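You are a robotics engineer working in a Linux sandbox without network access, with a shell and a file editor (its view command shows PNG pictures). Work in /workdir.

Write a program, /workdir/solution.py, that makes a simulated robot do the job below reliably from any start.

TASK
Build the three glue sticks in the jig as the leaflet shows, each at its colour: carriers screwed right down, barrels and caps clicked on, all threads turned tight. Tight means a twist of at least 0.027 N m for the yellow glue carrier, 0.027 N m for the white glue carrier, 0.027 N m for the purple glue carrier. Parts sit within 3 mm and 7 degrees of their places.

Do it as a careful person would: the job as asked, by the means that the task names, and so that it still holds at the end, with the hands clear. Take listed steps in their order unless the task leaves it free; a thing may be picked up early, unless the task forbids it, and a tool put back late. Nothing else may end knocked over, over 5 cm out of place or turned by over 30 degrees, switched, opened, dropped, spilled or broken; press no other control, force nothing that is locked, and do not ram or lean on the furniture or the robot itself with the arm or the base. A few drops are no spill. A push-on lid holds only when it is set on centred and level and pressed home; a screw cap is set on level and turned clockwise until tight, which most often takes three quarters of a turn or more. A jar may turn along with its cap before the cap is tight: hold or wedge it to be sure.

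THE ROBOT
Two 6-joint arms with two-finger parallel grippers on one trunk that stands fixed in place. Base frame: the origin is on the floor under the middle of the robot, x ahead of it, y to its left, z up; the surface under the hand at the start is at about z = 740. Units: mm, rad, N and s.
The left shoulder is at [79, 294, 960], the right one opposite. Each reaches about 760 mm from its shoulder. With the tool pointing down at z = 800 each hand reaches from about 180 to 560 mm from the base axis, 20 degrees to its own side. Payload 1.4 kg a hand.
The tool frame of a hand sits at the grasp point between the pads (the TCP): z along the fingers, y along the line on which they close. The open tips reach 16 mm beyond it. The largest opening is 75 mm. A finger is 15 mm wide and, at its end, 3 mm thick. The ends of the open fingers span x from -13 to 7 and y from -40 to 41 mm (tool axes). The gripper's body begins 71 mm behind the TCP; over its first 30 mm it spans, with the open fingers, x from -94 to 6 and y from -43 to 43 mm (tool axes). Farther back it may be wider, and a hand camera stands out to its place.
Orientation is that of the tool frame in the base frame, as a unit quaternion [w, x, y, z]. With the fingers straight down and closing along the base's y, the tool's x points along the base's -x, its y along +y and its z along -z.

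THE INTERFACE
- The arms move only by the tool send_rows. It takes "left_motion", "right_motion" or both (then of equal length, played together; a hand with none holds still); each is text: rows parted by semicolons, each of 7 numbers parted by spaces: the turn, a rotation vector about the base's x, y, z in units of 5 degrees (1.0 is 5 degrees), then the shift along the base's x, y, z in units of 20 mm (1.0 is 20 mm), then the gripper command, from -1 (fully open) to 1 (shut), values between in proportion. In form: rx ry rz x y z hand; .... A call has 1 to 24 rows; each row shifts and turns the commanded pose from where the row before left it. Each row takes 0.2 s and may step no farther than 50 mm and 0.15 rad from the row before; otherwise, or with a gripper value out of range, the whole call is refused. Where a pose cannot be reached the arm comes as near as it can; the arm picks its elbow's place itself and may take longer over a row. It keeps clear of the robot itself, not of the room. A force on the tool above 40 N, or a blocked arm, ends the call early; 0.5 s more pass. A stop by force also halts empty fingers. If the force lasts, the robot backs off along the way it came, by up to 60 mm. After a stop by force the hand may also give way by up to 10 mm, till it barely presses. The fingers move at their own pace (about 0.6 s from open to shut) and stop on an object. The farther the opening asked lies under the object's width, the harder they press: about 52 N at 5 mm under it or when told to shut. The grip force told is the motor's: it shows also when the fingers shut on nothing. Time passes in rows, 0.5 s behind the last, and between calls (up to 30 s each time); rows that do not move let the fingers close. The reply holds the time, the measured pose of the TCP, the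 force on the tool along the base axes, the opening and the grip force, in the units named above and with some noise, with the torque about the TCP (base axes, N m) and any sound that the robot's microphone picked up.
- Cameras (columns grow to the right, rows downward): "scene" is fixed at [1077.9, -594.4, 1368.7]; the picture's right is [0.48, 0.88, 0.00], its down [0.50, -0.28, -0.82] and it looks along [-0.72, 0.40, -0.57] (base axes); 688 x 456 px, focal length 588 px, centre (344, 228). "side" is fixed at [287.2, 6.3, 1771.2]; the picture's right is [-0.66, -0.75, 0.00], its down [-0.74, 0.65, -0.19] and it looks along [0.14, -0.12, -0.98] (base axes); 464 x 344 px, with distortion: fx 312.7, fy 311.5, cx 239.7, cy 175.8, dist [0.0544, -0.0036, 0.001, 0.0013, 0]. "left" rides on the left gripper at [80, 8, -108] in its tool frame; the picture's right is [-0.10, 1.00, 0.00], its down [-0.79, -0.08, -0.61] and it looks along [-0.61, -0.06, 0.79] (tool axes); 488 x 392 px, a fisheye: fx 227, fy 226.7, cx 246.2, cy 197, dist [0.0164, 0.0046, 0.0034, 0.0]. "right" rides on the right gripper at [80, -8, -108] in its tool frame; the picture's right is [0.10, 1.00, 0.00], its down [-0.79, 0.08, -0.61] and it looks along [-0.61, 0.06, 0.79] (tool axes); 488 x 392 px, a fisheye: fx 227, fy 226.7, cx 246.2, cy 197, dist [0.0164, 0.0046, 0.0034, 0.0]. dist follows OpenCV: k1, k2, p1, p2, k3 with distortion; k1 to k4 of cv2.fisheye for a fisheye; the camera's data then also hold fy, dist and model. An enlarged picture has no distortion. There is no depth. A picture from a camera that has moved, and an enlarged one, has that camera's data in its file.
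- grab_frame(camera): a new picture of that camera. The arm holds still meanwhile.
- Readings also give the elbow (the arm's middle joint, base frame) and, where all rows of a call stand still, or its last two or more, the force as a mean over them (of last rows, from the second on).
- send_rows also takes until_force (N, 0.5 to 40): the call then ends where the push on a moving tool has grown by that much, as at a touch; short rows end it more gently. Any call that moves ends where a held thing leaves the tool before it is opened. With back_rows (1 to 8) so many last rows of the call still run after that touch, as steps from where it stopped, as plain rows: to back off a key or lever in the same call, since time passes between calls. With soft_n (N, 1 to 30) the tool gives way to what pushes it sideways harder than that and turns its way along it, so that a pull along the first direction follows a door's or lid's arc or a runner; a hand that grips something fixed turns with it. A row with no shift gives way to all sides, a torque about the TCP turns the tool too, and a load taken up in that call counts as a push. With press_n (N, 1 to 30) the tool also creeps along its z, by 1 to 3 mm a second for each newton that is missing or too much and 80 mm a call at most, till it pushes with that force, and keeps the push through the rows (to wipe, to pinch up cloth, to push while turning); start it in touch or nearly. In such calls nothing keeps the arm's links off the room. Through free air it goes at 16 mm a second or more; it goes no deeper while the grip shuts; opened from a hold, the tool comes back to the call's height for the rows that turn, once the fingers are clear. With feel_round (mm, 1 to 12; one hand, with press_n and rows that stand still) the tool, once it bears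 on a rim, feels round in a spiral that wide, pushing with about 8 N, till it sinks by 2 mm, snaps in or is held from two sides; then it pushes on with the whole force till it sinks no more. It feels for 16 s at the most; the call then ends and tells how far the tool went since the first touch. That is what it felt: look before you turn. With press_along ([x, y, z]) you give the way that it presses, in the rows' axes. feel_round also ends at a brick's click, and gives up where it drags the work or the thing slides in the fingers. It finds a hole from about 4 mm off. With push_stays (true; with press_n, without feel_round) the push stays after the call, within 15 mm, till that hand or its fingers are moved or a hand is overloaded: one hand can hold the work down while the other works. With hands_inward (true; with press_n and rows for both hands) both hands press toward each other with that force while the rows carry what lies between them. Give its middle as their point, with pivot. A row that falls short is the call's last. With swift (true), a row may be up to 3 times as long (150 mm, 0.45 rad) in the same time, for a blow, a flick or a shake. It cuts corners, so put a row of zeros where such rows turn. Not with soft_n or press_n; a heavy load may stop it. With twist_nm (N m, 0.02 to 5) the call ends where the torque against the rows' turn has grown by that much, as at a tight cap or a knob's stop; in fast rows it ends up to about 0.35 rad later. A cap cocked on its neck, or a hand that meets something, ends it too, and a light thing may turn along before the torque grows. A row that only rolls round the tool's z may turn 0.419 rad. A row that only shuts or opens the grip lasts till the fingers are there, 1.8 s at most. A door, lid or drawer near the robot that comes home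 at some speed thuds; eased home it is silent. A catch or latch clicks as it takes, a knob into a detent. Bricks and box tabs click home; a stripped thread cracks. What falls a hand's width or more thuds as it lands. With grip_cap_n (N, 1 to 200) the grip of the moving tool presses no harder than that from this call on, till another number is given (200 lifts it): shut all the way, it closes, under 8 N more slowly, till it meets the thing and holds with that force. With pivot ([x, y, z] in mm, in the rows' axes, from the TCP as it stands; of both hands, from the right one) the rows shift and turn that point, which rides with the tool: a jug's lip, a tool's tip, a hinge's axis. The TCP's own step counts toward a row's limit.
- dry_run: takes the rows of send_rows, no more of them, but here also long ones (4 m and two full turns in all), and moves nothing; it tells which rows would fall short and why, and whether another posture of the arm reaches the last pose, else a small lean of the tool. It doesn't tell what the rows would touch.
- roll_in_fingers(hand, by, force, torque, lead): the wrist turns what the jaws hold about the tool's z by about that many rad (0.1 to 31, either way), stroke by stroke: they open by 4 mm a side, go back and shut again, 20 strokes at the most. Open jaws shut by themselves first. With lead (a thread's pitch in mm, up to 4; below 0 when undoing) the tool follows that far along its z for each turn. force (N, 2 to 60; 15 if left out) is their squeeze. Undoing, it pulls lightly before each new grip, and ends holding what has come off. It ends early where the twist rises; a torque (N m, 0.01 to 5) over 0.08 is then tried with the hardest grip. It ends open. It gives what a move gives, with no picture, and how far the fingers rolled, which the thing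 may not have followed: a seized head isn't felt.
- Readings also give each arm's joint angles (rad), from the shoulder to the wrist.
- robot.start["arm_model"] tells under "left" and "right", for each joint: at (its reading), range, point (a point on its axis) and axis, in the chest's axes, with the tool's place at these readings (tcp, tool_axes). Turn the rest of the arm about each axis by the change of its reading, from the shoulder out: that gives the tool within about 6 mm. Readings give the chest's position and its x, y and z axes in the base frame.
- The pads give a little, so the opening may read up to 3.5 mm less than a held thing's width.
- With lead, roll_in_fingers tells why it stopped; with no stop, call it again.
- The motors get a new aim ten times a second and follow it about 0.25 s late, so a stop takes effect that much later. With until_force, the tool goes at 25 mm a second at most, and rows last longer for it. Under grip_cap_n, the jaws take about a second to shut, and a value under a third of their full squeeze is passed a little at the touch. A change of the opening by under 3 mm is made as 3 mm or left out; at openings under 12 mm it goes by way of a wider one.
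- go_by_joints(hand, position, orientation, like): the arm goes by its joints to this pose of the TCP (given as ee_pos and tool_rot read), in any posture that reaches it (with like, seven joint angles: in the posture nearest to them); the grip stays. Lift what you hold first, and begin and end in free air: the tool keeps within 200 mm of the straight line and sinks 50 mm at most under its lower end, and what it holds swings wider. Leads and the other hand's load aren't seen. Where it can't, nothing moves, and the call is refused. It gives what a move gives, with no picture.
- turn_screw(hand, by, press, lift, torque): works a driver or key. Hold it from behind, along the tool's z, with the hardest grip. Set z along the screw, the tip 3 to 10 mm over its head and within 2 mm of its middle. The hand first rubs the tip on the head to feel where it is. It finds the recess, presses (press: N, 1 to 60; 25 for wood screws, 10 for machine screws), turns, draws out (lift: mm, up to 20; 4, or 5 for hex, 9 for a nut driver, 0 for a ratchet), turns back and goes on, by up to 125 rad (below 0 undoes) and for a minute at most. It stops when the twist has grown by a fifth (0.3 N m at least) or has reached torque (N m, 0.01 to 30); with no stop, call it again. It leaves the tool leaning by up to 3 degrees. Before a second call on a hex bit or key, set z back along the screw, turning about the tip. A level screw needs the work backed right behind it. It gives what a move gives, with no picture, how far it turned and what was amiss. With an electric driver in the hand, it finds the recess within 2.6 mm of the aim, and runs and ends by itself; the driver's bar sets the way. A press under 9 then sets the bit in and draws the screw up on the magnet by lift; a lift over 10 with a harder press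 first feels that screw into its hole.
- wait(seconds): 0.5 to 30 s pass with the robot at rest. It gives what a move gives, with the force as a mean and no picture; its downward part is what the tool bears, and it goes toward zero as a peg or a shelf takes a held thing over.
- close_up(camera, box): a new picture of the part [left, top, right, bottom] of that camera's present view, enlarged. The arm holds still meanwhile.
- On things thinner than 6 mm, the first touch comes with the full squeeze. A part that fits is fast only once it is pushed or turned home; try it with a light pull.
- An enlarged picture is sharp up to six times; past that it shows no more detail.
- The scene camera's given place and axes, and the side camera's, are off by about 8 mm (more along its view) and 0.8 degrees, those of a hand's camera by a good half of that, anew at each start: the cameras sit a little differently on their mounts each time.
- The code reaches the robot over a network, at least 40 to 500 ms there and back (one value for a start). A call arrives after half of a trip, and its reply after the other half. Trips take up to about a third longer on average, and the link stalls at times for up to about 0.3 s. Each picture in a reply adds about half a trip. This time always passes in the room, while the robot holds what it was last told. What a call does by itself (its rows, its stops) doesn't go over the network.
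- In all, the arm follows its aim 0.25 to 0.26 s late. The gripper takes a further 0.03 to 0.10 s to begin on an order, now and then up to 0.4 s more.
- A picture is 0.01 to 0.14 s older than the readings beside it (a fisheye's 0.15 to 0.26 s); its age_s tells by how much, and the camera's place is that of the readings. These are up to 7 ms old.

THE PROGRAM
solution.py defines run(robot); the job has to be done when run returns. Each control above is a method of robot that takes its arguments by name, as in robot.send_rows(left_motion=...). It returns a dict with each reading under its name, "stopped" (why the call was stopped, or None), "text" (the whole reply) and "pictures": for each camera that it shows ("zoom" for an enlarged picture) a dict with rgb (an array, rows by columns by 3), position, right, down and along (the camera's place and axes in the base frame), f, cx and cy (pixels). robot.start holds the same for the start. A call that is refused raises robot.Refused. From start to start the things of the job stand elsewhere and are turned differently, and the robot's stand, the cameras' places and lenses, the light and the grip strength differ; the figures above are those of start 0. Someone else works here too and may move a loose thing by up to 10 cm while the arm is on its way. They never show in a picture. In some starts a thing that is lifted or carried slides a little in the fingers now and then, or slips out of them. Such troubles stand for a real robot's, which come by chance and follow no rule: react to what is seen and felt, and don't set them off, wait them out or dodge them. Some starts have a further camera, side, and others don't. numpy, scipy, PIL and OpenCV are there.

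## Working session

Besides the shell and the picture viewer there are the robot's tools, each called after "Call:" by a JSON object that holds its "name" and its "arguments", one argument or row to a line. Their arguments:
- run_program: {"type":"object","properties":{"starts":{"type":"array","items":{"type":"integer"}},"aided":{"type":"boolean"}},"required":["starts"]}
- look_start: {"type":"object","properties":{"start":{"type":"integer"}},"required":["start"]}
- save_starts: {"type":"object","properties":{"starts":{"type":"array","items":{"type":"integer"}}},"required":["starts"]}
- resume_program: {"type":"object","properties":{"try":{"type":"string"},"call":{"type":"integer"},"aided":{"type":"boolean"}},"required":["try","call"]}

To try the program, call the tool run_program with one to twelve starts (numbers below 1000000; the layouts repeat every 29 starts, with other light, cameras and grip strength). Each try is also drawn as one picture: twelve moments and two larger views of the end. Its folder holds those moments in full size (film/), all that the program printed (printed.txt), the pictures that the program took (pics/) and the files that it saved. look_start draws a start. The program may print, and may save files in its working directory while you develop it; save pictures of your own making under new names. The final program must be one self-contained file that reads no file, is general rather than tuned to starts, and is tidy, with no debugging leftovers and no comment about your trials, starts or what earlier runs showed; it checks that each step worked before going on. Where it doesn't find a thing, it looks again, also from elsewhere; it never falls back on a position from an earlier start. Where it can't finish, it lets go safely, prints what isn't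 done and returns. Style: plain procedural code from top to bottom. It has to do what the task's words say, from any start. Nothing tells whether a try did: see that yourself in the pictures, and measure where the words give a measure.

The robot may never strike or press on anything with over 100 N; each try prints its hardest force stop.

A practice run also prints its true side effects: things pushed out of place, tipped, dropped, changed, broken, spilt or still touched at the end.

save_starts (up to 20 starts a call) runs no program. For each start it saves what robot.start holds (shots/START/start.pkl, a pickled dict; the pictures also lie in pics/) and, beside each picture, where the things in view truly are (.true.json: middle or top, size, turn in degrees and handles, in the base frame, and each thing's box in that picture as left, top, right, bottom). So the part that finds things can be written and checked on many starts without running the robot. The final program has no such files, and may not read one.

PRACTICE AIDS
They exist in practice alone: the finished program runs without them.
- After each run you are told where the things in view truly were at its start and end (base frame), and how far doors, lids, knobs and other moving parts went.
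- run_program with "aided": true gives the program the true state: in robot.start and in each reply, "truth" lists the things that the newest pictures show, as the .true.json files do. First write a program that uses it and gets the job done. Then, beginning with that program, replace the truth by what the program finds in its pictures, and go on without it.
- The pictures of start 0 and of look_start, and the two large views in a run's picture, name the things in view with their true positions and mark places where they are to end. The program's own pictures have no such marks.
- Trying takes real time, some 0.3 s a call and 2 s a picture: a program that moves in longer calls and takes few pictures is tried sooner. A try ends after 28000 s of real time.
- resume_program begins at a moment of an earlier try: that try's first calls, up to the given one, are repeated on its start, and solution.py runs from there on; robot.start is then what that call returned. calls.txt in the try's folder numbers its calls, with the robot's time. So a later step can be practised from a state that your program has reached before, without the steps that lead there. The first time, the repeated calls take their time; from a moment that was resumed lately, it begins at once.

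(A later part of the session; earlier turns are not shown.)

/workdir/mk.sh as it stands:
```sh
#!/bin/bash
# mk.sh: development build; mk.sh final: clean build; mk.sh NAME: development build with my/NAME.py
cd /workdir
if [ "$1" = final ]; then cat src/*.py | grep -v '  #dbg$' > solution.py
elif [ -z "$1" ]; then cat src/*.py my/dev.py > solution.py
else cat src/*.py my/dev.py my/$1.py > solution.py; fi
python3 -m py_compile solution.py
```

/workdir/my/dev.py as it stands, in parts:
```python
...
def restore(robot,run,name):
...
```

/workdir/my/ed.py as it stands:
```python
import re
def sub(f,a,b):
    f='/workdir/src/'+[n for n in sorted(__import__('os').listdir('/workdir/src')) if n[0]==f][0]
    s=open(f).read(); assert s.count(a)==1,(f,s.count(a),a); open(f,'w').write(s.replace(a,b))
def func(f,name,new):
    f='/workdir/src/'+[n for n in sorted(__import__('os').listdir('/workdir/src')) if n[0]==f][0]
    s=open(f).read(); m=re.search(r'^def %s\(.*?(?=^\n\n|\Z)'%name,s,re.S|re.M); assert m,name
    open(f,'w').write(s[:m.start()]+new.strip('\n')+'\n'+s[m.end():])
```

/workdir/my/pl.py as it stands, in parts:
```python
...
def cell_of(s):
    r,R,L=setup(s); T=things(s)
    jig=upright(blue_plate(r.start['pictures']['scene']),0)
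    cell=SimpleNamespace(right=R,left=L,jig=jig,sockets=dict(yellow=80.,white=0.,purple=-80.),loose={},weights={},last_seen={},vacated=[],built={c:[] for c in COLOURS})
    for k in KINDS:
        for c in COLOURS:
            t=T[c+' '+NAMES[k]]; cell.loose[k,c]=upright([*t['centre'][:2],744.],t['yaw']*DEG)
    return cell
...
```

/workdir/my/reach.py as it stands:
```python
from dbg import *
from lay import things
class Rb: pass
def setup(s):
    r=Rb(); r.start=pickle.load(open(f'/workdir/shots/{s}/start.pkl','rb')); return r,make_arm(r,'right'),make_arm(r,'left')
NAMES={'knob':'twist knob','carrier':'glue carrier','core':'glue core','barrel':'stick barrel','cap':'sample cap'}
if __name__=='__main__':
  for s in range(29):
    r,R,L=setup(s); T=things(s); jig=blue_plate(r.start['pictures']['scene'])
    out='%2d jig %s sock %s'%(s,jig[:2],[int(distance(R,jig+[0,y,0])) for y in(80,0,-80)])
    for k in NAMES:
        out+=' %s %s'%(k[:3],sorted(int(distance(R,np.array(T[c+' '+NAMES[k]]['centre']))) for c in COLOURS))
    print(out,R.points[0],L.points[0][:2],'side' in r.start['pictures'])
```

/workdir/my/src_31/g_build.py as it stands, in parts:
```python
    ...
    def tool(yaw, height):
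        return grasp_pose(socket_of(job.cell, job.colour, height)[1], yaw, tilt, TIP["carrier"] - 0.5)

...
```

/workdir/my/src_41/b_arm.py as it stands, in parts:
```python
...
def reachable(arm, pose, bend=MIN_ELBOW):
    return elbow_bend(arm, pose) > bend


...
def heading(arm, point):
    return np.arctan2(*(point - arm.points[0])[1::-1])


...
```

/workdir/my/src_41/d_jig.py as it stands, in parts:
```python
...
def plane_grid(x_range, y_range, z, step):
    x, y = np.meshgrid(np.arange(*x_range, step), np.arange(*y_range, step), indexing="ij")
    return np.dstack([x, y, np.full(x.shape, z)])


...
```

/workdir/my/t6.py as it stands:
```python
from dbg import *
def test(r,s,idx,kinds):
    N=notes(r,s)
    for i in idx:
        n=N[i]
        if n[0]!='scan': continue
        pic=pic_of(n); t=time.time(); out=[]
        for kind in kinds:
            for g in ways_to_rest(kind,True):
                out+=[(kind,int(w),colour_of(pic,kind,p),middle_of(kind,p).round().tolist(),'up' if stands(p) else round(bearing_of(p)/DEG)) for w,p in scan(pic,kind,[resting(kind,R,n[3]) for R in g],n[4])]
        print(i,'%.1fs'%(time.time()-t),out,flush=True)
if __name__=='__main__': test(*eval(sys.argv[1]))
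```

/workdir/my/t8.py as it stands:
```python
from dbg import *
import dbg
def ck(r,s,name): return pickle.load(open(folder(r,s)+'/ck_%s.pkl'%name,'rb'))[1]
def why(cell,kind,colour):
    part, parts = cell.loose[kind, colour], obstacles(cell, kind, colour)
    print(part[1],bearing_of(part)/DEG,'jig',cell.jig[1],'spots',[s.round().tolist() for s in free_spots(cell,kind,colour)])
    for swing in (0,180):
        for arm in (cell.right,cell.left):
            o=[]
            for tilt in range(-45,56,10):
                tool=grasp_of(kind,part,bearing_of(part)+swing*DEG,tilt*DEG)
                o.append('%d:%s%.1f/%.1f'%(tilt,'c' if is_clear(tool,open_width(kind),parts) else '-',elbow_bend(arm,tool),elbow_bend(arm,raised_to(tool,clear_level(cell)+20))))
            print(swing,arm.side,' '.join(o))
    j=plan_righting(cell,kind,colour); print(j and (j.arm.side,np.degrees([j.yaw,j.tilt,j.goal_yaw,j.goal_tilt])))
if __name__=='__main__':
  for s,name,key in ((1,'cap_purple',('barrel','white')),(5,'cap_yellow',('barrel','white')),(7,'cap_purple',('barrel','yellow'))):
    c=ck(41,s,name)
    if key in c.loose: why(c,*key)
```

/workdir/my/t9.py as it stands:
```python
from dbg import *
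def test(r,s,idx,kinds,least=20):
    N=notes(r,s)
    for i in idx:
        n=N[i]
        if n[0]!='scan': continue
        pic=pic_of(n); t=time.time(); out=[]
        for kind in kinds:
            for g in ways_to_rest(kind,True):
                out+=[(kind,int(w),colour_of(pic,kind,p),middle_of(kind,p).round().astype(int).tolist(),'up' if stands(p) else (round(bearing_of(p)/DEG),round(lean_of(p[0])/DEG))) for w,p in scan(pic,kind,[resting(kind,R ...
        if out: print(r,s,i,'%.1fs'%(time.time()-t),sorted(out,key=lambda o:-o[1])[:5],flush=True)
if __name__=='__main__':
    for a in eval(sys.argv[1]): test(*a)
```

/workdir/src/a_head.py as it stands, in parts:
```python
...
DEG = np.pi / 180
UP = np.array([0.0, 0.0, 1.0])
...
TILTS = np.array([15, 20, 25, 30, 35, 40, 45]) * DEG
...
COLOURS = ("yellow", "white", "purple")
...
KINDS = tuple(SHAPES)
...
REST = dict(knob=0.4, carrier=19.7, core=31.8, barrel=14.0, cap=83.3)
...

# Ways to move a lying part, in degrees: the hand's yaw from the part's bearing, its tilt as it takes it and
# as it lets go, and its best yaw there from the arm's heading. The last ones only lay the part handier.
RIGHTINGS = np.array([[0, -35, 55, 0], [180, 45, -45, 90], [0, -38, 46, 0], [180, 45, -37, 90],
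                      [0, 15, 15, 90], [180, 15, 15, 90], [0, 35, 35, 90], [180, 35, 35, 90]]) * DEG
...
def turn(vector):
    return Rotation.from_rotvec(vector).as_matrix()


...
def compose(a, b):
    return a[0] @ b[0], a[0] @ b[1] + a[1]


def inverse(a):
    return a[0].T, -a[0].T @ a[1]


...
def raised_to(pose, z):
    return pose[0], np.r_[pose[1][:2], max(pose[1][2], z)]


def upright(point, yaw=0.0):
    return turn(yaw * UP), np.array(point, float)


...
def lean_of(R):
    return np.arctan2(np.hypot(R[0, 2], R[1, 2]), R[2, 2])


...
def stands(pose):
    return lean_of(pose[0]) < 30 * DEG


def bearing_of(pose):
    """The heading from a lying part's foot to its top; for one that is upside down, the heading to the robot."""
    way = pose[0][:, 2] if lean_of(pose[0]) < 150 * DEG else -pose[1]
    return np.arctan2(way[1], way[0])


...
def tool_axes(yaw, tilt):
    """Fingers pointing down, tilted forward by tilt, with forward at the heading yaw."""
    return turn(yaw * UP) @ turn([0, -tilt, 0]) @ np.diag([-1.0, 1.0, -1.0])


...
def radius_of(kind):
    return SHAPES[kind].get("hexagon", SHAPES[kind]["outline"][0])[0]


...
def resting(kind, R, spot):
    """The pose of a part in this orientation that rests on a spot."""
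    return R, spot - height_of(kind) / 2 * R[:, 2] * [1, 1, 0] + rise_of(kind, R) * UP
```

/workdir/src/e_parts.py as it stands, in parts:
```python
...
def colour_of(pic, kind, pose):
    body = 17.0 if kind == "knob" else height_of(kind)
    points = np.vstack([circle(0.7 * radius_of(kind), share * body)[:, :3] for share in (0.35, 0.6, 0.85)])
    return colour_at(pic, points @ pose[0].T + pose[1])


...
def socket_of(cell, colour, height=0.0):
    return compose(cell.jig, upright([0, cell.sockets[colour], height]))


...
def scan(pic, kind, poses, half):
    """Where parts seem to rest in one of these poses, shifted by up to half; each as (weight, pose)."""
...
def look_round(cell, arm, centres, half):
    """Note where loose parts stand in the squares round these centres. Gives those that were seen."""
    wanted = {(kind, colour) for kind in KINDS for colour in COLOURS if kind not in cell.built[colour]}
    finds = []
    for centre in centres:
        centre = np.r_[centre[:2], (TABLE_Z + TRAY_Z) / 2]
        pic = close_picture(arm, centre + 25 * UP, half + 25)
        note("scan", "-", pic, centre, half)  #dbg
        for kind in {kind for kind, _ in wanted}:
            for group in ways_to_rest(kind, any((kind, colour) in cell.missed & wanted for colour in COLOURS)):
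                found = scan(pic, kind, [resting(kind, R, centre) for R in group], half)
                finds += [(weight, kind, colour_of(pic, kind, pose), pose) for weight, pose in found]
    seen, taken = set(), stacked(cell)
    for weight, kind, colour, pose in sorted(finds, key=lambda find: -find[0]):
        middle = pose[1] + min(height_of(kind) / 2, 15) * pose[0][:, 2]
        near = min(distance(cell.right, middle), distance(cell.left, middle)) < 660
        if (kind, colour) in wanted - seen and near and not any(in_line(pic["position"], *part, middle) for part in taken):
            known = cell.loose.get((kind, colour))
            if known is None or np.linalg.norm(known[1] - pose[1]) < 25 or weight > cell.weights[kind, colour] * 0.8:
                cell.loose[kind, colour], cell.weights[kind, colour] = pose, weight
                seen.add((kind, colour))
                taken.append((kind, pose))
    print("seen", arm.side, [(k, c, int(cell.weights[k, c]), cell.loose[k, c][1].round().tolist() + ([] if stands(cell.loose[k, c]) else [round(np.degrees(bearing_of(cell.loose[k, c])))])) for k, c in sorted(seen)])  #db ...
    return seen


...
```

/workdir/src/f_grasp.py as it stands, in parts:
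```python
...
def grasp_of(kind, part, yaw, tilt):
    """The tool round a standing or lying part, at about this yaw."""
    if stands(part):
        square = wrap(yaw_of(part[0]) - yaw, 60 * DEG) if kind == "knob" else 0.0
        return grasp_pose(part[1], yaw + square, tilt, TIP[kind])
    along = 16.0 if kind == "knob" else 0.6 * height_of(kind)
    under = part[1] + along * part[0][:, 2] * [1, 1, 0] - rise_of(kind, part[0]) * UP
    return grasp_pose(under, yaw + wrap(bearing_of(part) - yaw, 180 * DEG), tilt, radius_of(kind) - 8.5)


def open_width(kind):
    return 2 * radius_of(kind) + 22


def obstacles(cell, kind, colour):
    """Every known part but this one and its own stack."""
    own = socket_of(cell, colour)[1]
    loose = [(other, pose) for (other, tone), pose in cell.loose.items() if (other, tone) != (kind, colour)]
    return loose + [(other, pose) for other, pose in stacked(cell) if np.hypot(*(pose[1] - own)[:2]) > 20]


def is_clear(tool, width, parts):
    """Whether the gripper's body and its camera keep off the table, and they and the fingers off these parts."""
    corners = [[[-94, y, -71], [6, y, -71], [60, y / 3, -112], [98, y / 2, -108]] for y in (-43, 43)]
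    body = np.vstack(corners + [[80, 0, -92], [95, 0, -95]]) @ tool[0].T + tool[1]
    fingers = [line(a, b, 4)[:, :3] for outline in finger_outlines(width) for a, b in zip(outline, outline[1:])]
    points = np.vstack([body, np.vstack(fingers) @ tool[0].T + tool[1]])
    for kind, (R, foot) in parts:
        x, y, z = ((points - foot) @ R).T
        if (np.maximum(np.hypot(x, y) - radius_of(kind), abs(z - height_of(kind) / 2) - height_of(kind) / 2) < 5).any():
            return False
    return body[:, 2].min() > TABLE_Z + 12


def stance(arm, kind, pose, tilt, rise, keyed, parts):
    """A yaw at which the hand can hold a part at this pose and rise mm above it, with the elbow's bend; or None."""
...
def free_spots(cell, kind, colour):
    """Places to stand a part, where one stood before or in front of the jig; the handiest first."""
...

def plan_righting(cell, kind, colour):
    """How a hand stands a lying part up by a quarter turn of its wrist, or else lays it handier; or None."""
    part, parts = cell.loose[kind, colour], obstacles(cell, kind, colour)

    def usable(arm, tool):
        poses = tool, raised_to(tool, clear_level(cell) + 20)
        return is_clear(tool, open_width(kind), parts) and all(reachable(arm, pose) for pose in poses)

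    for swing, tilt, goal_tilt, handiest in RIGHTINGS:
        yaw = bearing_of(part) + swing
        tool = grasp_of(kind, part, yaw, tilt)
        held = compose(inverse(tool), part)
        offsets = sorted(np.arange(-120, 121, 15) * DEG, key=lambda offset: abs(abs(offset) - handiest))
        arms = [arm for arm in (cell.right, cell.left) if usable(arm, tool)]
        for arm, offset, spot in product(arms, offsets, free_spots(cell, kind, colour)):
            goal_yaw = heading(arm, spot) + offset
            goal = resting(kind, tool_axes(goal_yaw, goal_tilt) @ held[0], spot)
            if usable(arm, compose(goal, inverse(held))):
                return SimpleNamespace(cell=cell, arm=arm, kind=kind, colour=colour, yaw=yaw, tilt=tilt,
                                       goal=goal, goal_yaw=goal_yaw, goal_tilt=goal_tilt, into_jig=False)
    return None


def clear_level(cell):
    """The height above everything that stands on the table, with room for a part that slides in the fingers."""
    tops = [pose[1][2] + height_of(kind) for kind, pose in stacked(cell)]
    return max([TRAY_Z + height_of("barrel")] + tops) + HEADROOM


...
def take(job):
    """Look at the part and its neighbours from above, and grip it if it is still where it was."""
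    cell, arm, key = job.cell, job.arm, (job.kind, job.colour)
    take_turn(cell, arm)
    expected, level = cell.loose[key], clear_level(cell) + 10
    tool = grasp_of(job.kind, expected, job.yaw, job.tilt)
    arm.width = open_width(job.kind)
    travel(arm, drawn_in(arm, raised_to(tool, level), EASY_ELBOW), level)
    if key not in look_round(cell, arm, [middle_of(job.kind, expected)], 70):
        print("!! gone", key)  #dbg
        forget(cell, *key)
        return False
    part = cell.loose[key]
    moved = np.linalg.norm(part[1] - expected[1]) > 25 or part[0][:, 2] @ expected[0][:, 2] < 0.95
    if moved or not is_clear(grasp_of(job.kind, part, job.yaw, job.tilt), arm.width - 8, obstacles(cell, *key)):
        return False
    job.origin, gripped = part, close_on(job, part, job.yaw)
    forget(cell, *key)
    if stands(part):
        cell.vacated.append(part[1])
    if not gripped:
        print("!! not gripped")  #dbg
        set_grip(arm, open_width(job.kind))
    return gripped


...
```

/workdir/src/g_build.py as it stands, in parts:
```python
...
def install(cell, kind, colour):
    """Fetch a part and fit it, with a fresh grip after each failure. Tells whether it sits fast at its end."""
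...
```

View /workdir/my/a.png

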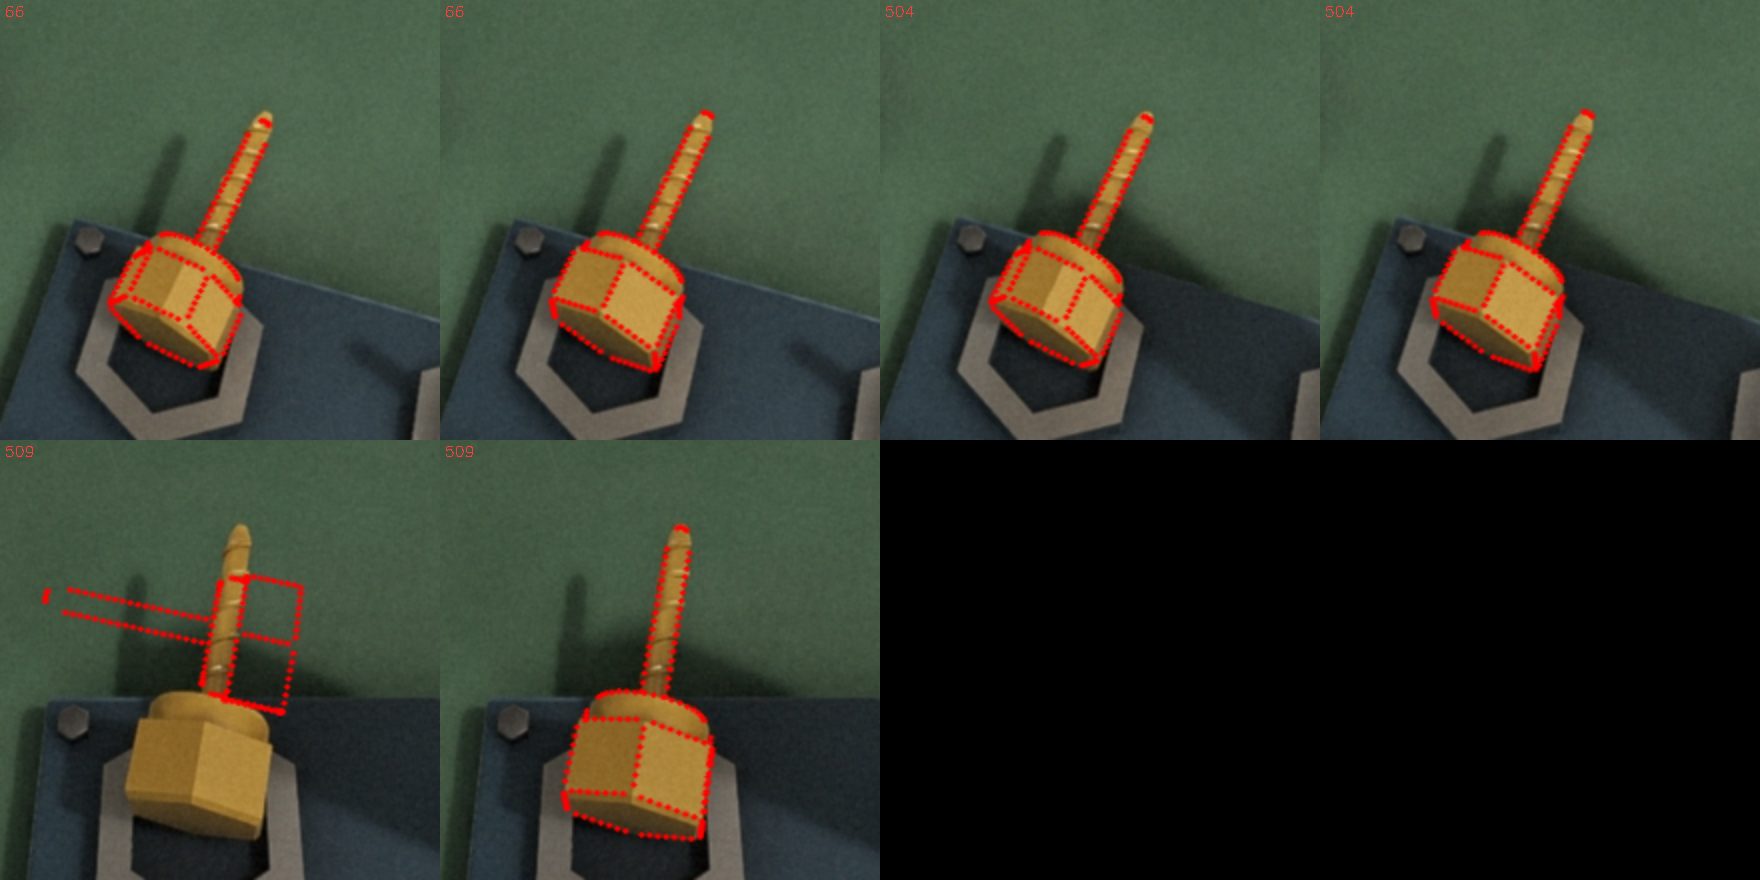

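```bash
cd /workdir/my && cat > x.py <<'E'
from ed import *
sub('a','''# Ways to move a lying part,''','''# How a fallen part may rest: its lean and its roll in degrees, and the height of its ground over the table.
FALLS = dict(knob=[(105, 30, 0), (80, 0, 12)], carrier=[(90, 0, 3)], core=[(90, 0, 3)], barrel=[(90, 0, 3)],
             cap=[(90, 0, 3), (180, 0, 0)])

# Ways to move a lying part,''')
func('e','ways_to_rest','''
def ways_to_rest(kind, spot, fallen):
    """Groups of poses in which to look for a part: standing, or also fallen with its top either way."""
    groups = [[upright(spot, yaw * DEG) for yaw in range(0, 60 if kind == "knob" else 1, 15)]]
    for lean, roll, ground in FALLS[kind] if fallen else ():
        side = turn([0, lean * DEG, 0]) @ turn(roll * DEG * UP)
        for yaws in (range(0, 180, 6), range(180, 360, 6)) if lean < 180 else ([0],):
            groups.append([resting(kind, turn(yaw * DEG * UP) @ side, spot + ground * UP) for yaw in yaws])
    return groups
''')
sub('e','''            for group in ways_to_rest(kind, any((kind, colour) in cell.missed & wanted for colour in COLOURS)):
                found = scan(pic, kind, [resting(kind, R, centre) for R in group], half)
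                finds += [(weight, kind, colour_of(pic, kind, pose), pose) for weight, pose in found]
''','''            fallen = any((kind, colour) in cell.missed & wanted for colour in COLOURS)
            for weight, pose in (find for way in ways_to_rest(kind, centre, fallen) for find in scan(pic, kind, way, half)):
                colour = colour_of(pic, kind, pose)
                as_known = same_lie(pose, cell.loose.get((kind, colour), pose))
                finds.append((weight if as_known else 0.87 * weight, kind, colour, pose))
''')
sub('a','''def bearing_of(pose):''','''def same_lie(a, b):
    return a[0][:, 2] @ b[0][:, 2] > 0.95


def bearing_of(pose):''')
sub('f',"part[0][:, 2] @ expected[0][:, 2] < 0.95","not same_lie(part, expected)")
sub('f','''    corners = [[[-94, y, -71], [6, y, -71], [60, y / 3, -112], [98, y / 2, -108]] for y in (-43, 43)]
    body = np.vstack(corners + [[80, 0, -92], [95, 0, -95]]) @ tool[0].T + tool[1]
''','''    underside = plane_grid((-94, 7), (-43, 44), -71.0, 14.28).reshape(-1, 3)
    camera = [[60, -14, -112], [60, 14, -112], [98, -21, -108], [98, 21, -108], [80, 0, -92], [95, 0, -95]]
    body = np.vstack([underside, camera]) @ tool[0].T + tool[1]
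''')
E
python3 x.py; sed -i "s/for g in ways_to_rest(kind,True)/for g in ways_to_rest(kind,n[3],True)/; s/\[resting(kind,R,n\[3\]) for R in g\]/g/" t9.py t6.py
python3 t9.py "[(42,10,list(range(62,71))+list(range(500,510)),['knob'],20),(41,4,range(21,32),['knob'],20),(41,7,range(58,68),['knob'],20),(42,3,range(434,446),['cap'],30),(42,9,range(446,455),['cap'],30),(42,5,range(420,470),['cap'],30)]" | cut -c1-250; python3 pl.py 0 > /tmp/pl0b.txt & python3 pl.py 1 > /tmp/pl1b.txt; wait; diff /tmp/pl0a.txt /tmp/pl0b.txt; diff /tmp/pl1a.txt /tmp/pl1b.txt; wc -l /tmp/pl??.txt; cat r1.py
```

```text
42 10 66 3.7s [('knob', 71, 'yellow', [543, -223, 775], (-11, 80))]
42 10 503 3.4s [('knob', 23, None, [531, -292, 752], (-83, 103))]
42 10 504 3.4s [('knob', 73, 'yellow', [543, -223, 776], (-11, 80))]
42 10 507 3.3s [('knob', 24, None, [559, -235, 752], (-100, 101))]
42 10 509 3.0s [('knob', 75, 'yellow', [544, -223, 774], (-11, 81))]
41 4 26 3.4s [('knob', 58, 'white', [425, -97, 757], (-87, 103)), ('knob', 25, 'yellow', [406, -89, 777], (-1, 77))]
41 4 27 3.2s [('knob', 50, 'white', [425, -97, 758], (-87, 103))]
41 4 31 2.8s [('knob', 67, 'white', [422, -97, 762], (-87, 103)), ('knob', 27, 'white', [422, -104, 776], (-88, 80))]
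41 7 60 3.1s [('knob', 62, 'white', [354, -8, 752], (151, 105)), ('knob', 31, 'white', [353, -19, 771], (162, 82))]
41 7 67 2.7s [('knob', 71, 'white', [353, -5, 751], (151, 103))]
42 3 435 1.5s [('cap', 83, 'white', [375, -241, 756], (147, 180)), ('cap', 43, 'white', [375, -240, 755], 'up')]
42 3 436 1.5s [('cap', 82, 'white', [375, -241, 756], (147, 180)), ('cap', 52, 'white', [375, -240, 755], 'up')]
42 3 437 1.5s [('cap', 35, 'purple', [559, -406, 762], (-14, 90)), ('cap', 30, 'purple', [534, -389, 762], (-111, 90))]
42 3 438 1.6s [('cap', 52, 'white', [533, -305, 763], (87, 90)), ('cap', 50, 'white', [562, -301, 757], 'up'), ('cap', 40, 'white', [558, -302, 762], (9, 84)), ('cap', 35, 'white', [562, -302, 756], (152, 176)), ('cap', 33, 'white', [559, -300, 762],
42 3 439 1.6s [('cap', 53, 'yellow', [535, -215, 764], (115, 90)), ('cap', 38, 'yellow', [560, -196, 761], (18, 88)), ('cap', 36, 'yellow', [562, -194, 756], (161, 176)), ('cap', 35, 'yellow', [512, -225, 761], (114, 89))]
42 3 440 1.5s [('cap', 61, 'white', [700, -440, 761], (70, 94)), ('cap', 34, 'white', [692, -467, 762], (-110, 86))]
42 3 442 1.4s [('cap', 44, 'yellow', [560, -196, 757], 'up')]
42 3 443 1.3s [('cap', 78, 'white', [373, -241, 755], 'up'), ('cap', 45, 'white', [374, -241, 754], (147, 177))]
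42 3 444 1.3s [('cap', 82, 'white', [373, -240, 755], (147, 179)), ('cap', 71, 'white', [373, -239, 755], 'up')]
42 3 445 1.3s [('cap', 80, 'white', [373, -240, 754], (147, 179)), ('cap', 76, 'white', [373, -240, 755], 'up')]
42 9 446 1.5s [('cap', 44, 'white', [388, -215, 755], 'up'), ('cap', 36, 'white', [388, -215, 756], (151, 180))]
42 9 449 1.7s [('cap', 54, 'purple', [468, -180, 761], (-84, 89)), ('cap', 47, 'white', [388, -215, 755], 'up'), ('cap', 36, 'white', [387, -215, 756], (151, 179)), ('cap', 33, 'purple', [468, -180, 761], (96, 91)), ('cap', 32, 'purple', [499, -184, 
42 9 450 1.6s [('cap', 57, None, [475, -150, 762], (93, 90)), ('cap', 42, 'white', [485, -91, 761], (114, 90)), ('cap', 40, 'white', [501, -78, 757], 'up'), ('cap', 36, None, [476, -54, 762], (117, 91)), ('cap', 34, 'white', [500, -78, 757], (171, 17
42 9 451 1.6s [('cap', 61, 'yellow', [485, 4, 759], (135, 90)), ('cap', 45, 'yellow', [501, 28, 755], (-177, 173)), ('cap', 43, 'yellow', [465, -15, 762], (133, 89)), ('cap', 38, None, [451, 20, 761], (143, 90)), ('cap', 30, 'yellow', [468, -9, 756],
42 9 452 1.7s [('cap', 58, 'white', [649, -209, 757], (87, 95)), ('cap', 52, 'white', [640, -209, 768], (-89, 87)), ('cap', 49, 'purple', [497, -184, 757], 'up'), ('cap', 40, 'white', [639, -179, 769], (-86, 89)), ('cap', 30, 'white', [640, -179, 767
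42 9 453 1.8s [('cap', 53, 'white', [642, -131, 765], (-81, 92)), ('cap', 50, 'white', [639, -71, 767], (104, 89)), ('cap', 45, 'white', [499, -78, 757], 'up'), ('cap', 45, 'white', [641, -99, 759], (99, 88)), ('cap', 43, 'white', [604, -108, 759], (
42 5 424 2.0s [('cap', 52, 'purple', [436, -236, 760], (-89, 90))]
42 5 425 2.0s [('cap', 46, 'white', [444, -150, 763], (111, 90)), ('cap', 41, None, [439, -207, 761], (92, 91))]
42 5 437 2.0s [('cap', 51, 'white', [470, -430, 762], (61, 90)), ('cap', 36, 'yellow', [434, -446, 763], (54, 90))]
42 5 438 2.0s [('cap', 54, 'purple', [431, -233, 761], (-73, 90)), ('cap', 44, 'purple', [437, -233, 757], (152, 179)), ('cap', 42, 'purple', [467, -221, 764], (-71, 89)), ('cap', 31, 'purple', [438, -233, 757], 'up')]
42 5 439 2.1s [('cap', 52, None, [443, -199, 761], (107, 90)), ('cap', 46, 'white', [434, -152, 762], (116, 90))]
42 5 445 1.5s [('cap', 32, 'yellow', [456, -457, 756], (135, 177))]
42 5 450 1.8s [('cap', 42, 'yellow', [299, -476, 756], 'up'), ('cap', 32, 'yellow', [299, -476, 756], (122, 180))]
42 5 451 1.8s [('cap', 51, 'yellow', [299, -476, 757], 'up'), ('cap', 31, 'yellow', [299, -476, 756], (122, 180))]
42 5 454 1.9s [('cap', 39, 'yellow', [464, -461, 756], (135, 175)), ('cap', 39, 'yellow', [436, -449, 756], (134, 177)), ('cap', 31, 'yellow', [436, -449, 756], 'up')]
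42 5 457 1.8s [('cap', 39, 'yellow', [466, -459, 756], (135, 173)), ('cap', 32, 'yellow', [466, -459, 756], 'up')]
42 5 463 1.8s [('cap', 52, 'yellow', [298, -475, 756], 'up'), ('cap', 37, 'yellow', [298, -475, 756], (122, 179))]
42 5 466 1.9s [('cap', 33, 'white', [448, -481, 762], (-102, 89)), ('cap', 33, 'yellow', [477, -452, 757], (136, 176))]
42 5 467 1.7s [('cap', 37, 'white', [450, -418, 762], (85, 90))]
42 5 468 1.6s [('cap', 63, 'yellow', [433, -488, 761], (179, 90)), ('cap', 55, 'yellow', [432, -449, 767], (-12, 90))]
42 5 469 1.5s [('cap', 36, 'yellow', [299, -477, 756], 'up')]
10c10
< 18 [ 532. -208.] r25(10,16) l35(21,11)r15(18,11) l35(22,11)r15(18,13) r15(11,10) r25(10,15) l15(22,19)r15(11,11) l15(8,19)r15(11,9) l15(11,19)r15(11,12) l15(12,19)r15(11,11) r15(12,10) r20(12,10) r25(10,14) r15(19,11) r15(17,12) r20(15,11)
---
> 18 [ 532. -208.] r25(10,16) l35(21,11)r15(18,11) l35(22,11)r15(18,13) r15(11,10) r25(10,15) l15(22,19)r15(11,11) l15(8,19)r15(11,9) l15(11,19)r15(11,12) l15(12,19)r15(11,11) r35(12,17) r20(12,10) r25(10,14) r15(19,11) r15(17,12) r20(15,11)
   15 /tmp/pl0a.txt
   15 /tmp/pl0b.txt
   14 /tmp/pl1a.txt
   14 /tmp/pl1b.txt
   58 total
def body(robot):
    cell=restore(robot,'039_start6','core_purple'); cell.missed=set(); cell.surveyed_jig=cell.jig
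    robot.say=False
    print(install(cell,'core','yellow'))
```

```bash
cd /workdir/my && cat > t11.py <<'E'
from pl import *
cell=cell_of(18)
for k in KINDS[:3]:
    for c in COLOURS: cell.loose.pop((k,c)); cell.built[c].append(k)
for c in COLOURS:
    goal=socket_of(cell,c,REST['barrel']); parts=obstacles(cell,'barrel',c); print(c,cell.loose['barrel',c][1])
    for tilt in TILTS:
        a=stance(cell.right,'barrel',goal,tilt,100,False,parts); b=stance(cell.right,'barrel',cell.loose['barrel',c],tilt,25,False,parts)
        a0=stance(cell.right,'barrel',goal,tilt,100,False,[])
        print(round(tilt/DEG),a and (round(a.yaw/DEG),round(a.bend,2)),a0 and (round(a0.yaw/DEG),round(a0.bend,2)),b and (round(b.yaw/DEG),round(b.bend,2)))
E
python3 t11.py; cat /tmp/pl0b.txt | cut -c1-250 | head -15
```

```text
yellow [ 569. -398.  744.]
15 (20, np.float64(0.8)) (20, np.float64(0.8)) (-11, np.float64(0.95))
20 (20, np.float64(1.04)) (20, np.float64(1.04)) (-11, np.float64(1.17))
25 (20, np.float64(1.24)) (20, np.float64(1.24)) (-11, np.float64(1.34))
30 (20, np.float64(1.41)) (20, np.float64(1.41)) (-11, np.float64(1.5))
35 (20, np.float64(1.55)) (20, np.float64(1.55)) (-11, np.float64(1.64))
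40 (20, np.float64(1.69)) (20, np.float64(1.69)) (-11, np.float64(1.76))
45 (20, np.float64(1.81)) (20, np.float64(1.81)) (-11, np.float64(1.87))
white [ 547. -326.  744.]
15 (11, np.float64(1.03)) (11, np.float64(1.03)) None
20 (11, np.float64(1.22)) (11, np.float64(1.22)) None
25 (11, np.float64(1.39)) (11, np.float64(1.39)) None
30 (11, np.float64(1.54)) (11, np.float64(1.54)) None
35 (11, np.float64(1.67)) (11, np.float64(1.67)) (72, np.float64(1.22))
40 (11, np.float64(1.8)) (11, np.float64(1.8)) None
45 (11, np.float64(1.92)) (11, np.float64(1.92)) None
purple [ 592. -469.  744.]
15 (-59, np.float64(0.99)) (1, np.float64(1.1)) None
20 (-59, np.float64(1.09)) (1, np.float64(1.29)) (-18, np.float64(0.73))
25 (-44, np.float64(1.3)) (1, np.float64(1.44)) (-18, np.float64(1.01))
30 (-44, np.float64(1.41)) (1, np.float64(1.59)) (-33, np.float64(1.18))
35 (-44, np.float64(1.51)) (1, np.float64(1.72)) (-33, np.float64(1.35))
40 (-29, np.float64(1.74)) (1, np.float64(1.84)) (-3, np.float64(1.49))
45 (-29, np.float64(1.84)) (1, np.float64(1.96)) (-3, np.float64(1.62))
0 [ 488. -208.] r15(12,16) r25(9,17) l15(14,13)r15(12,16) r15(15,14) r20(11,16) l15(19,18)r15(15,16) r20(9,15) l20(8,19)r15(14,15) l20(8,19)r15(14,15) r15(12,14) r15(11,12) r20(10,16) r15(19,14) r15(18,15) r15(16,12)
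2 [412. -84.] r20(9,18) r25(8,17) l15(23,17)r15(20,19) r15(14,14) r15(11,17) r25(11,21) l15(14,17)r15(20,13) l15(17,17)r15(20,18) l15(19,17)r15(20,16) r15(17,12) r15(17,15) r15(17,17) r15(23,17) r15(23,16) r15(23,13)
4 [ 420. -132.] r20(9,19) r30(10,19) l15(23,14)r15(21,20) r15(14,15) r15(10,17) r25(10,21) l15(15,14)r15(21,15) l15(18,14)r15(21,18) l15(20,14)r15(21,17) r15(18,16) r15(16,14) r15(14,17) r15(23,16) r15(22,18) r15(19,14)
6 [ 516. -140.] r25(9,16) l20(17,11)r15(18,10) l20(17,11)r15(18,14) r20(11,11) l20(22,11)r15(18,12) l20(21,11)r15(18,13) l20(12,10)r20(19,10) l20(12,10)r15(17,13) l20(12,10)r15(17,11) r15(14,10) r25(15,11) r20(10,13) r15(20,11) r15(18,12) r20(17,10)
8 [568. -76.] r30(8,12) l20(17,11)r35(18,10) l20(18,11)r20(14,11) l20(18,11)r35(18,10) r30(10,12) l20(22,11)r20(14,10) l25(10,13)r35(18,10) l20(11,11)r25(16,11) l20(13,11)r30(17,11) r30(17,10) r40(19,11) r25(15,10) r30(23,10) r25(22,11) r35(23,9)
10 [ 520. -288.] r15(12,14) r25(10,17) l25(12,11)r15(12,14) r15(15,13) r15(10,14) r30(10,18) r20(9,14) r35(10,18) l35(9,19)r15(15,13) r20(9,14) r25(9,15) r35(9,18) r15(16,13) r15(14,12) r15(10,12)
12 [ 428. -116.] r15(11,17) r25(8,17) l15(23,15)r15(21,19) r15(14,14) r20(10,18) l15(26,15)r15(21,18) r20(9,15) l15(19,14)r15(20,18) l15(20,14)r15(20,16) r15(19,15) r15(18,13) r15(16,17) r15(24,16) r15(23,17) r15(21,13)
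14 [580. -68.] l25(15,10)r30(17,11) l25(15,10)r40(19,10) l25(14,10)r20(14,9) l25(20,11)r35(19,9) l25(20,11)r30(18,10) l25(19,11)r25(16,11) l30(10,12)r40(20,11) l30(10,12)r25(16,10) l30(9,12)r30(17,10) r35(17,11) r40(17,10) r30(12,11) r30(22,9) r25(19
16 [ 540. -240.] r15(11,13) r20(8,13) l30(15,10)r15(11,13) r15(16,10) r15(12,12) r20(9,14) r30(10,15) r35(9,18) l35(10,16)r15(15,11) r15(13,10) r20(11,11) r30(9,15) r15(18,11) r15(14,11) r20(11,11)
18 [ 532. -208.] r25(10,16) l35(21,11)r15(18,11) l35(22,11)r15(18,13) r15(11,10) r25(10,15) l15(22,19)r15(11,11) l15(8,19)r15(11,9) l15(11,19)r15(11,12) l15(12,19)r15(11,11) r35(12,17) r20(12,10) r25(10,14) r15(19,11) r15(17,12) r20(15,11)
20 [ 460. -100.] r25(10,18) l15(20,14)r15(19,12) l15(20,14)r15(19,17) r15(10,11) r30(10,18) l15(24,14)r15(19,16) r30(8,16) l15(15,14)r15(19,16) l15(15,14)r15(19,14) r15(17,13) r15(17,10) r15(16,15) r15(23,13) r15(23,15) r15(22,10)
22 [ 516. -184.] r15(10,14) r25(9,15) l25(17,9)r15(19,15) r15(15,11) r15(10,13) r25(9,17) r30(10,15) l25(9,17)r15(14,13) l20(9,15)r15(14,12) r15(14,11) r20(14,11) r20(10,14) r15(20,12) r15(18,13) r20(16,11)
24 [ 476. -200.] r15(10,16) r30(9,18) l25(17,10)r15(21,17) r15(13,14) r20(9,17) l15(19,18)r15(13,16) r25(9,16) l20(9,19)r15(13,16) l20(10,19)r15(13,15) r15(11,14) r15(9,13) r20(9,16) r15(19,15) r15(17,15) r15(15,13)
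26 [ 468. -248.] r20(9,19) r30(10,20) l30(19,9)r15(22,18) r15(14,16) r15(11,17) r20(9,18) l30(8,17)r15(13,15) l25(11,15)r15(13,16) l15(10,12)r15(13,16) r15(12,15) r20(9,16) r35(10,20) r15(17,16) r15(14,16) r20(10,16)
28 [ 532. -204.] r15(9,13) r30(10,16) l20(14,11)r15(9,14) r15(14,10) r20(11,14) r30(9,17) r30(10,15) l30(10,19)r15(14,12) l25(9,17)r15(14,11) r25(10,12) r25(9,14) r25(9,14) r15(15,12) r20(16,11) r15(15,11)
```

```bash
cd /workdir && cat > my/r1.py <<'E'
def body(robot):
    cell=restore(robot,'042_start10','knob_purple')
    for c in ('yellow','purple'):
        print(install(cell,'knob',c)); cell.built[c].append('knob')
E
./mk.sh r1
```

```text
(no output)
```

Call:
{"name": "resume_program", "arguments": {
  "try": "042_start10",
  "call": 232
}}

```text
start 10: the program ran to its end; ended at 887 s after 239 calls; force stops 0; side effects: none; picture: runs/043_start10/film.png
truly, at the start (base frame, mm): yellow twist knob middle [514.0, 17.0, 774.0], turned -113.0 degrees; yellow glue core middle [558.0, -84.0, 778.0], turned -113.0 degrees; white twist knob middle [484.0, -52.0, 774.0], turned -113.0 degrees; white glue core middle [617.0, 54.0, 778.0], turned -113.0 degrees; purple twist knob middle [543.0, 86.0, 774.0], turned -113.0 degrees; purple glue core middle [587.0, -15.0, 778.0], turned -113.0 degrees; yellow glue carrier middle [411.0, -21.0, 750.0], turned -113.0 degrees; yellow stick barrel middle [548.0, -598.0, 786.0], turned -94.0 degrees; yellow sample cap middle [428.0, -664.0, 758.0], turned -94.0 degrees; white glue carrier middle [440.0, 48.0, 750.0], turned -113.0 degrees; white stick barrel middle [554.0, -523.0, 786.0], turned -94.0 degrees; white sample cap middle [439.0, -514.0, 758.0], turned -94.0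 degrees; purple glue carrier middle [469.0, 117.0, 750.0], turned -113.0 degrees; purple stick barrel middle [543.0, -673.0, 786.0], turned -94.0 degrees; purple sample cap middle [433.0, -589.0, 758.0], turned -94.0 degrees; kitting tray middle [514.0, 17.0, 745.0], turned -113.0 degrees
truly, at the end (base frame, mm): yellow twist knob middle [485.0, -50.0, 754.0], turned -66.0 degrees; yellow glue core middle [558.0, -84.0, 778.0], turned -113.0 degrees; white twist knob middle [520.0, -300.0, 783.0], turned -150.0 degrees; white glue core middle [617.0, 54.0, 778.0], turned -113.0 degrees; purple twist knob middle [520.0, -380.0, 783.0], turned -150.0 degrees; purple glue core middle [587.0, -15.0, 778.0], turned -113.0 degrees; yellow glue carrier middle [411.0, -21.0, 750.0], turned -113.0 degrees; yellow stick barrel middle [548.0, -598.0, 786.0], turned -94.0 degrees; yellow sample cap middle [428.0, -664.0, 758.0], turned -94.0 degrees; white glue carrier middle [440.0, 48.0, 750.0], turned -113.0 degrees; white stick barrel middle [554.0, -523.0, 786.0], turned -94.0 degrees; white sample cap middle [439.0, -514.0, 758.0], turned -94.0 degrees; purple glue carrier middle [469.0, 117.0, 750.0], turned -113.0 degrees; purple stick barrel middle [543.0, -673.0, 786.0], turned -94.0 degrees; purple sample cap middle [433.0, -589.0, 758.0], turned -94.0 degrees; kitting tray middle [488.0, -593.0, 745.0], turned -94.0 degrees
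```

```bash
cd /workdir && grep -v -E " sight |gauge|seen" runs/043_start10/out.txt | sed 's/  */ /g; s/T \[[^]]*\] //' | cut -c1-230 | head -60
```

```text
== plan knob yellow right [ 15. -11.22 -59.12 15. ] [466.46 -22.33 757.24] t 446.5
gripped knob yellow held [13.81 -0. 4.08] ax [-85.01 0. ] yaw 0.1 y -0.11983141018011167 opening 39.2
!! not gripped
== plan knob yellow right [ 15. -11.02 -59.12 15. ] [466.45 -22.31 757.25] t 506.3
gripped knob yellow held [14.98 0. 5.79] ax [-84.84 0. ] yaw 0.2 y 0.09946677360306921 opening 26.0
#24 lifted [14.66 0.13 4.78] ax [-84.99 -0.03] yaw 0.0 0.83
#25 lifted [14.57 0.09 4.94] ax [-84.94 -0.12] yaw -0.1 0.93
set down [467.98 -22.07 760.8 ] goal [466.45 -22.31 757.25] lean 80.6 steps 3 force 1.0 [-0.4 -0.1 2.6]
== plan knob yellow right [ 15. -59.34 -59.12 15. ] [466.45 -22.32 757.25] t 582.3
== plan knob yellow right [ 15. -61.66 -59.12 15. ] [466.66 -22.66 760.62] t 584.3
gripped knob yellow held [13.65 -0. 1.01] ax [-61.47 0. ] yaw 31.7 y -1.17622854585926 opening 30.0
#30 lifted [12.57 0.11 0.16] ax [-61.38 0.09] yaw 31.5 0.84
#31 lifted [12.8 0.11 -0.07] ax [-61.35 0.25] yaw 31.4 0.85
set down [467.82 -22.92 761.15] goal [466.66 -22.66 760.62] lean 103.5 steps 4 force 0.4 [3.3 3.3 4.6]
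== plan knob yellow right [ 15. -58.82 -59.12 15. ] [466.67 -22.68 760.65] t 626.3
gripped knob yellow held [13.15 -0. 1.52] ax [-61.49 -0. ] yaw 31.5 y -0.8900889405705357 opening 30.0
#35 lifted [13.24 0.23 1.83] ax [-61.74 -0.31] yaw 31.4 0.86
#36 lifted [13.46 0.27 1.53] ax [-61.58 -0.71] yaw 31.6 0.74
set down [467.96 -22.12 761.11] goal [466.67 -22.68 760.65] lean 103.7 steps 5 force 0.7 [-2.8 -2. 2.6]
== plan knob yellow right [ 15. -58.78 -59.12 15. ] [466.68 -22.71 760.71] t 666.6
gripped knob yellow held [13.84 0. 1.62] ax [-61.31 -0. ] yaw 31.8 y 0.31513173827124774 opening 30.0
#40 lifted [13.27 0.08 1.07] ax [-61.24 0.16] yaw 31.5 0.88
#41 lifted [13.51 0.11 0.76] ax [-61.01 0.22] yaw 31.7 0.82
set down [466.19 -23.56 761.78] goal [466.68 -22.71 760.71] lean 104.0 steps 4 force 1.3 [-0.8 0.1 3. ]
== plan knob yellow right [ 15. -59.23 -59.12 15. ] [466.7 -22.73 760.77] t 705.0
gripped knob yellow held [13.82 0. 1.12] ax [-61.22 0. ] yaw 28.1 y 0.04933155350283869 opening 30.0
#45 lifted [12.4 0.16 1.47] ax [-61.21 -0.1 ] yaw 28.2 0.83
#46 lifted [12.72 0.17 1.07] ax [-61.11 -0.11] yaw 28.4 0.84
set down [467.82 -21.34 761.64] goal [466.7 -22.73 760.77] lean 104.1 steps 5 force 1.3 [1.7 0.7 1.6]
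== plan knob yellow right [ 15. -58.83 -59.12 15. ] [466.71 -22.74 760.8 ] t 744.0
gripped knob yellow held [13.72 -0. 0.83] ax [-61.34 -0. ] yaw 28.3 y -1.6831180380161186 opening 30.0
#50 lifted [13.14 -0. -1.12] ax [-61.31 0.2 ] yaw 29.2 0.90
#51 lifted [13.51 0.07 -1.7 ] ax [-61.06 0.19] yaw 29.7 0.84
set down [465.34 -23.16 761.75] goal [466.71 -22.74 760.8 ] lean 104.3 steps 4 force 0.7 [3.4 2.8 2.3]
False
== plan knob purple left [ 20. -22.64 -31.55 20. ] [512.19 22.46 744.73] t 783.0
gripped knob purple held [ 4.75 -0. 24.6 ] ax [-20.28 -0. ] yaw 59.8 y -0.3478280856515994 opening 25.8
#55 lifted [ 4.29 0.04 24.28] ax [-20.31 -0.32] yaw 61.7 0.90
#56 lifted [ 4.44 0.08 24.09] ax [-20.42 -0.38] yaw 62.0 0.87
set down [513.32 22.91 739.1 ] goal [512.19 22.46 744.73] lean 0.3 steps 7 force 1.0 [ 2.8 -1.3 3.8]
== plan knob purple right [25. 28.43 0.12 25. ] [ 516.36 -377.11 753.73] t 834.2
gripped knob purple held [ 6.23 -0. 25.5 ] ax [-24.58 -0. ] yaw 0.1 y -0.05794464370580954 opening 25.8
#60 lifted [ 5.99 0.2 25.25] ax [-24.53 -0.65] yaw 2.9 0.92
#61 lifted [ 5.87 0.19 25.45] ax [-24.43 -0.61] yaw 2.6 0.86
#76 #77 free knob [ 0.23 -0.06 0.11] lean [-0.04 0.09] m 0.94 0.82
INSTALLED knob purple True 0.11119132795158748
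True
END real 435 cpu 108 sim 886 calls 239
```

```bash
cd /workdir/my && cat > x.py <<'E'
from ed import *
sub('f',"radius_of(kind) - 8.5)","radius_of(kind) - 7)")
func('f','plan_righting','''
def plan_righting(cell, kind, colour):
    """How a hand stands a fallen part up by a quarter turn of its wrist, or else lays it ready for that; or None."""
    part, parts, arms = cell.loose[kind, colour], obstacles(cell, kind, colour), (cell.right, cell.left)

    def usable(arm, tool):
        poses = tool, raised_to(tool, clear_level(cell) + 20)
        return is_clear(tool, open_width(kind), parts) and all(reachable(arm, pose) for pose in poses)

    def ready(pose):
        tools = [grasp_of(kind, pose, bearing_of(pose) + swing, tilt) for swing, tilt, _, _ in RIGHTINGS[:2]]
        return stands(pose) or any(usable(arm, tool) for arm, tool in product(arms, tools))

    for swing, tilt, goal_tilt, handiest in RIGHTINGS:
        yaw = bearing_of(part) + swing
        tool = grasp_of(kind, part, yaw, tilt)
        held = compose(inverse(tool), part)
        offsets = sorted(np.arange(-120, 121, 15) * DEG, key=lambda offset: abs(abs(offset) - handiest))
        able = [arm for arm in arms if usable(arm, tool)]
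        for arm, offset, spot in product(able, offsets, free_spots(cell, kind, colour)):
            goal_yaw = heading(arm, spot) + offset
            goal = resting(kind, tool_axes(goal_yaw, goal_tilt) @ held[0], spot)
            if usable(arm, compose(goal, inverse(held))) and ready(goal):
                return SimpleNamespace(cell=cell, arm=arm, kind=kind, colour=colour, yaw=yaw, tilt=tilt,
                                       goal=goal, goal_yaw=goal_yaw, goal_tilt=goal_tilt, into_jig=False)
    return None
''')
E
python3 x.py; cat > t12.py <<'E'
from t8 import *
rng=np.random.default_rng(0)
for r,s,name,kind in ((42,10,'knob_purple','knob'),(42,9,'knob_yellow','knob'),(42,7,'core_white','core'),(42,1,'barrel_white','barrel'),(42,3,'cap_purple','cap'),(42,7,'cap_white','cap')):
    c=ck(r,s,name); out=[]; t=time.time()
    col=name.split('_')[1]; home=c.loose[kind,col][1]; c.vacated.append(home); sock=socket_of(c,col)[1]
    for k in range(14):
        sh=rng.uniform(0,1); spot=home+sh*(sock-home)+np.r_[rng.normal(0,30,2),0]; spot[2]=742
        lean,roll,g=FALLS[kind][rng.integers(len(FALLS[kind]))]
        c.loose[kind,col]=resting(kind,turn(rng.uniform(0,6.28)*UP)@turn([0,lean*DEG,0])@turn(roll*DEG*UP),spot); o=''
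        for _ in range(4):
            j=plan_righting(c,kind,col)
            if j is None: o+='X'; break
            o+=j.arm.side[0]; c.loose[kind,col]=j.goal
            if stands(j.goal): o+='%d'%(lean_of(j.goal[0])/DEG); break
        out.append(o)
    print(r,s,kind,out,'%.0fs'%(time.time()-t),flush=True)
E
python3 t12.py
```

```text
42 10 knob ['rr14', 'rl14', 'rr14', 'X', 'r14', 'rr14', 'rl10', 'l10', 'r10', 'X', 'rr14', 'rr14', 'X', 'rr10'] 2s
42 9 knob ['lr10', 'rr14', 'lr14', 'r10', 'rr10', 'lr10', 'll4', 'r10', 'r10', 'r14', 'lr14', 'X', 'r10', 'l4'] 1s
42 7 core ['l0', 'r0', 'X', 'rr0', 'X', 'l0', 'X', 'X', 'rr0', 'X', 'rr0', 'X', 'X', 'r0'] 1s
42 1 barrel ['X', 'X', 'r0', 'rr0', 'rr0', 'X', 'r0', 'rr0', 'rr0', 'X', 'X', 'r0', 'r0', 'rr0'] 1s
42 3 cap ['rr0', 'rr0', 'rr0', 'rr0', 'rr0', 'r0', 'rr0', 'rr0', 'rr0', 'rr0', 'rr0', 'rr0', 'rr0', 'rr0'] 3s
42 7 cap ['rl0', 'rl0', 'rl0', 'r0', 'X', 'rl0', 'rl0', 'X', 'X', 'X', 'X', 'rr5', 'X', 'rl0'] 5s
```

```bash
cd /workdir && ./mk.sh r1
```

```text
(no output)
```

Call:
{"name": "resume_program", "arguments": {
  "try": "042_start10",
  "call": 232
}}

```text
start 10: the program ran to its end; ended at 736 s after 155 calls; force stops 0; side effects: none; picture: runs/044_start10/film.png
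truly, at the start (base frame, mm): yellow twist knob middle [514.0, 17.0, 774.0], turned -113.0 degrees; yellow glue core middle [558.0, -84.0, 778.0], turned -113.0 degrees; white twist knob middle [484.0, -52.0, 774.0], turned -113.0 degrees; white glue core middle [617.0, 54.0, 778.0], turned -113.0 degrees; purple twist knob middle [543.0, 86.0, 774.0], turned -113.0 degrees; purple glue core middle [587.0, -15.0, 778.0], turned -113.0 degrees; yellow glue carrier middle [411.0, -21.0, 750.0], turned -113.0 degrees; yellow stick barrel middle [548.0, -598.0, 786.0], turned -94.0 degrees; yellow sample cap middle [428.0, -664.0, 758.0], turned -94.0 degrees; white glue carrier middle [440.0, 48.0, 750.0], turned -113.0 degrees; white stick barrel middle [554.0, -523.0, 786.0], turned -94.0 degrees; white sample cap middle [439.0, -514.0, 758.0], turned -94.0 degrees; purple glue carrier middle [469.0, 117.0, 750.0], turned -113.0 degrees; purple stick barrel middle [543.0, -673.0, 786.0], turned -94.0 degrees; purple sample cap middle [433.0, -589.0, 758.0], turned -94.0 degrees; kitting tray middle [514.0, 17.0, 745.0], turned -113.0 degrees
truly, at the end (base frame, mm): yellow twist knob middle [520.0, -220.0, 783.0], turned -90.0 degrees; yellow glue core middle [558.0, -84.0, 778.0], turned -113.0 degrees; white twist knob middle [520.0, -300.0, 783.0], turned -150.0 degrees; white glue core middle [617.0, 54.0, 778.0], turned -113.0 degrees; purple twist knob middle [520.0, -380.0, 783.0], turned -150.0 degrees; purple glue core middle [587.0, -15.0, 778.0], turned -113.0 degrees; yellow glue carrier middle [411.0, -21.0, 750.0], turned -113.0 degrees; yellow stick barrel middle [548.0, -598.0, 786.0], turned -94.0 degrees; yellow sample cap middle [428.0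, -664.0, 758.0], turned -94.0 degrees; white glue carrier middle [440.0, 48.0, 750.0], turned -113.0 degrees; white stick barrel middle [554.0, -523.0, 786.0], turned -94.0 degrees; white sample cap middle [439.0, -514.0, 758.0], turned -94.0 degrees; purple glue carrier middle [469.0, 117.0, 750.0], turned -113.0 degrees; purple stick barrel middle [543.0, -673.0, 786.0], turned -94.0 degrees; purple sample cap middle [433.0, -589.0, 758.0], turned -94.0 degrees; kitting tray middle [488.0, -593.0, 745.0], turned -94.0 degrees
```

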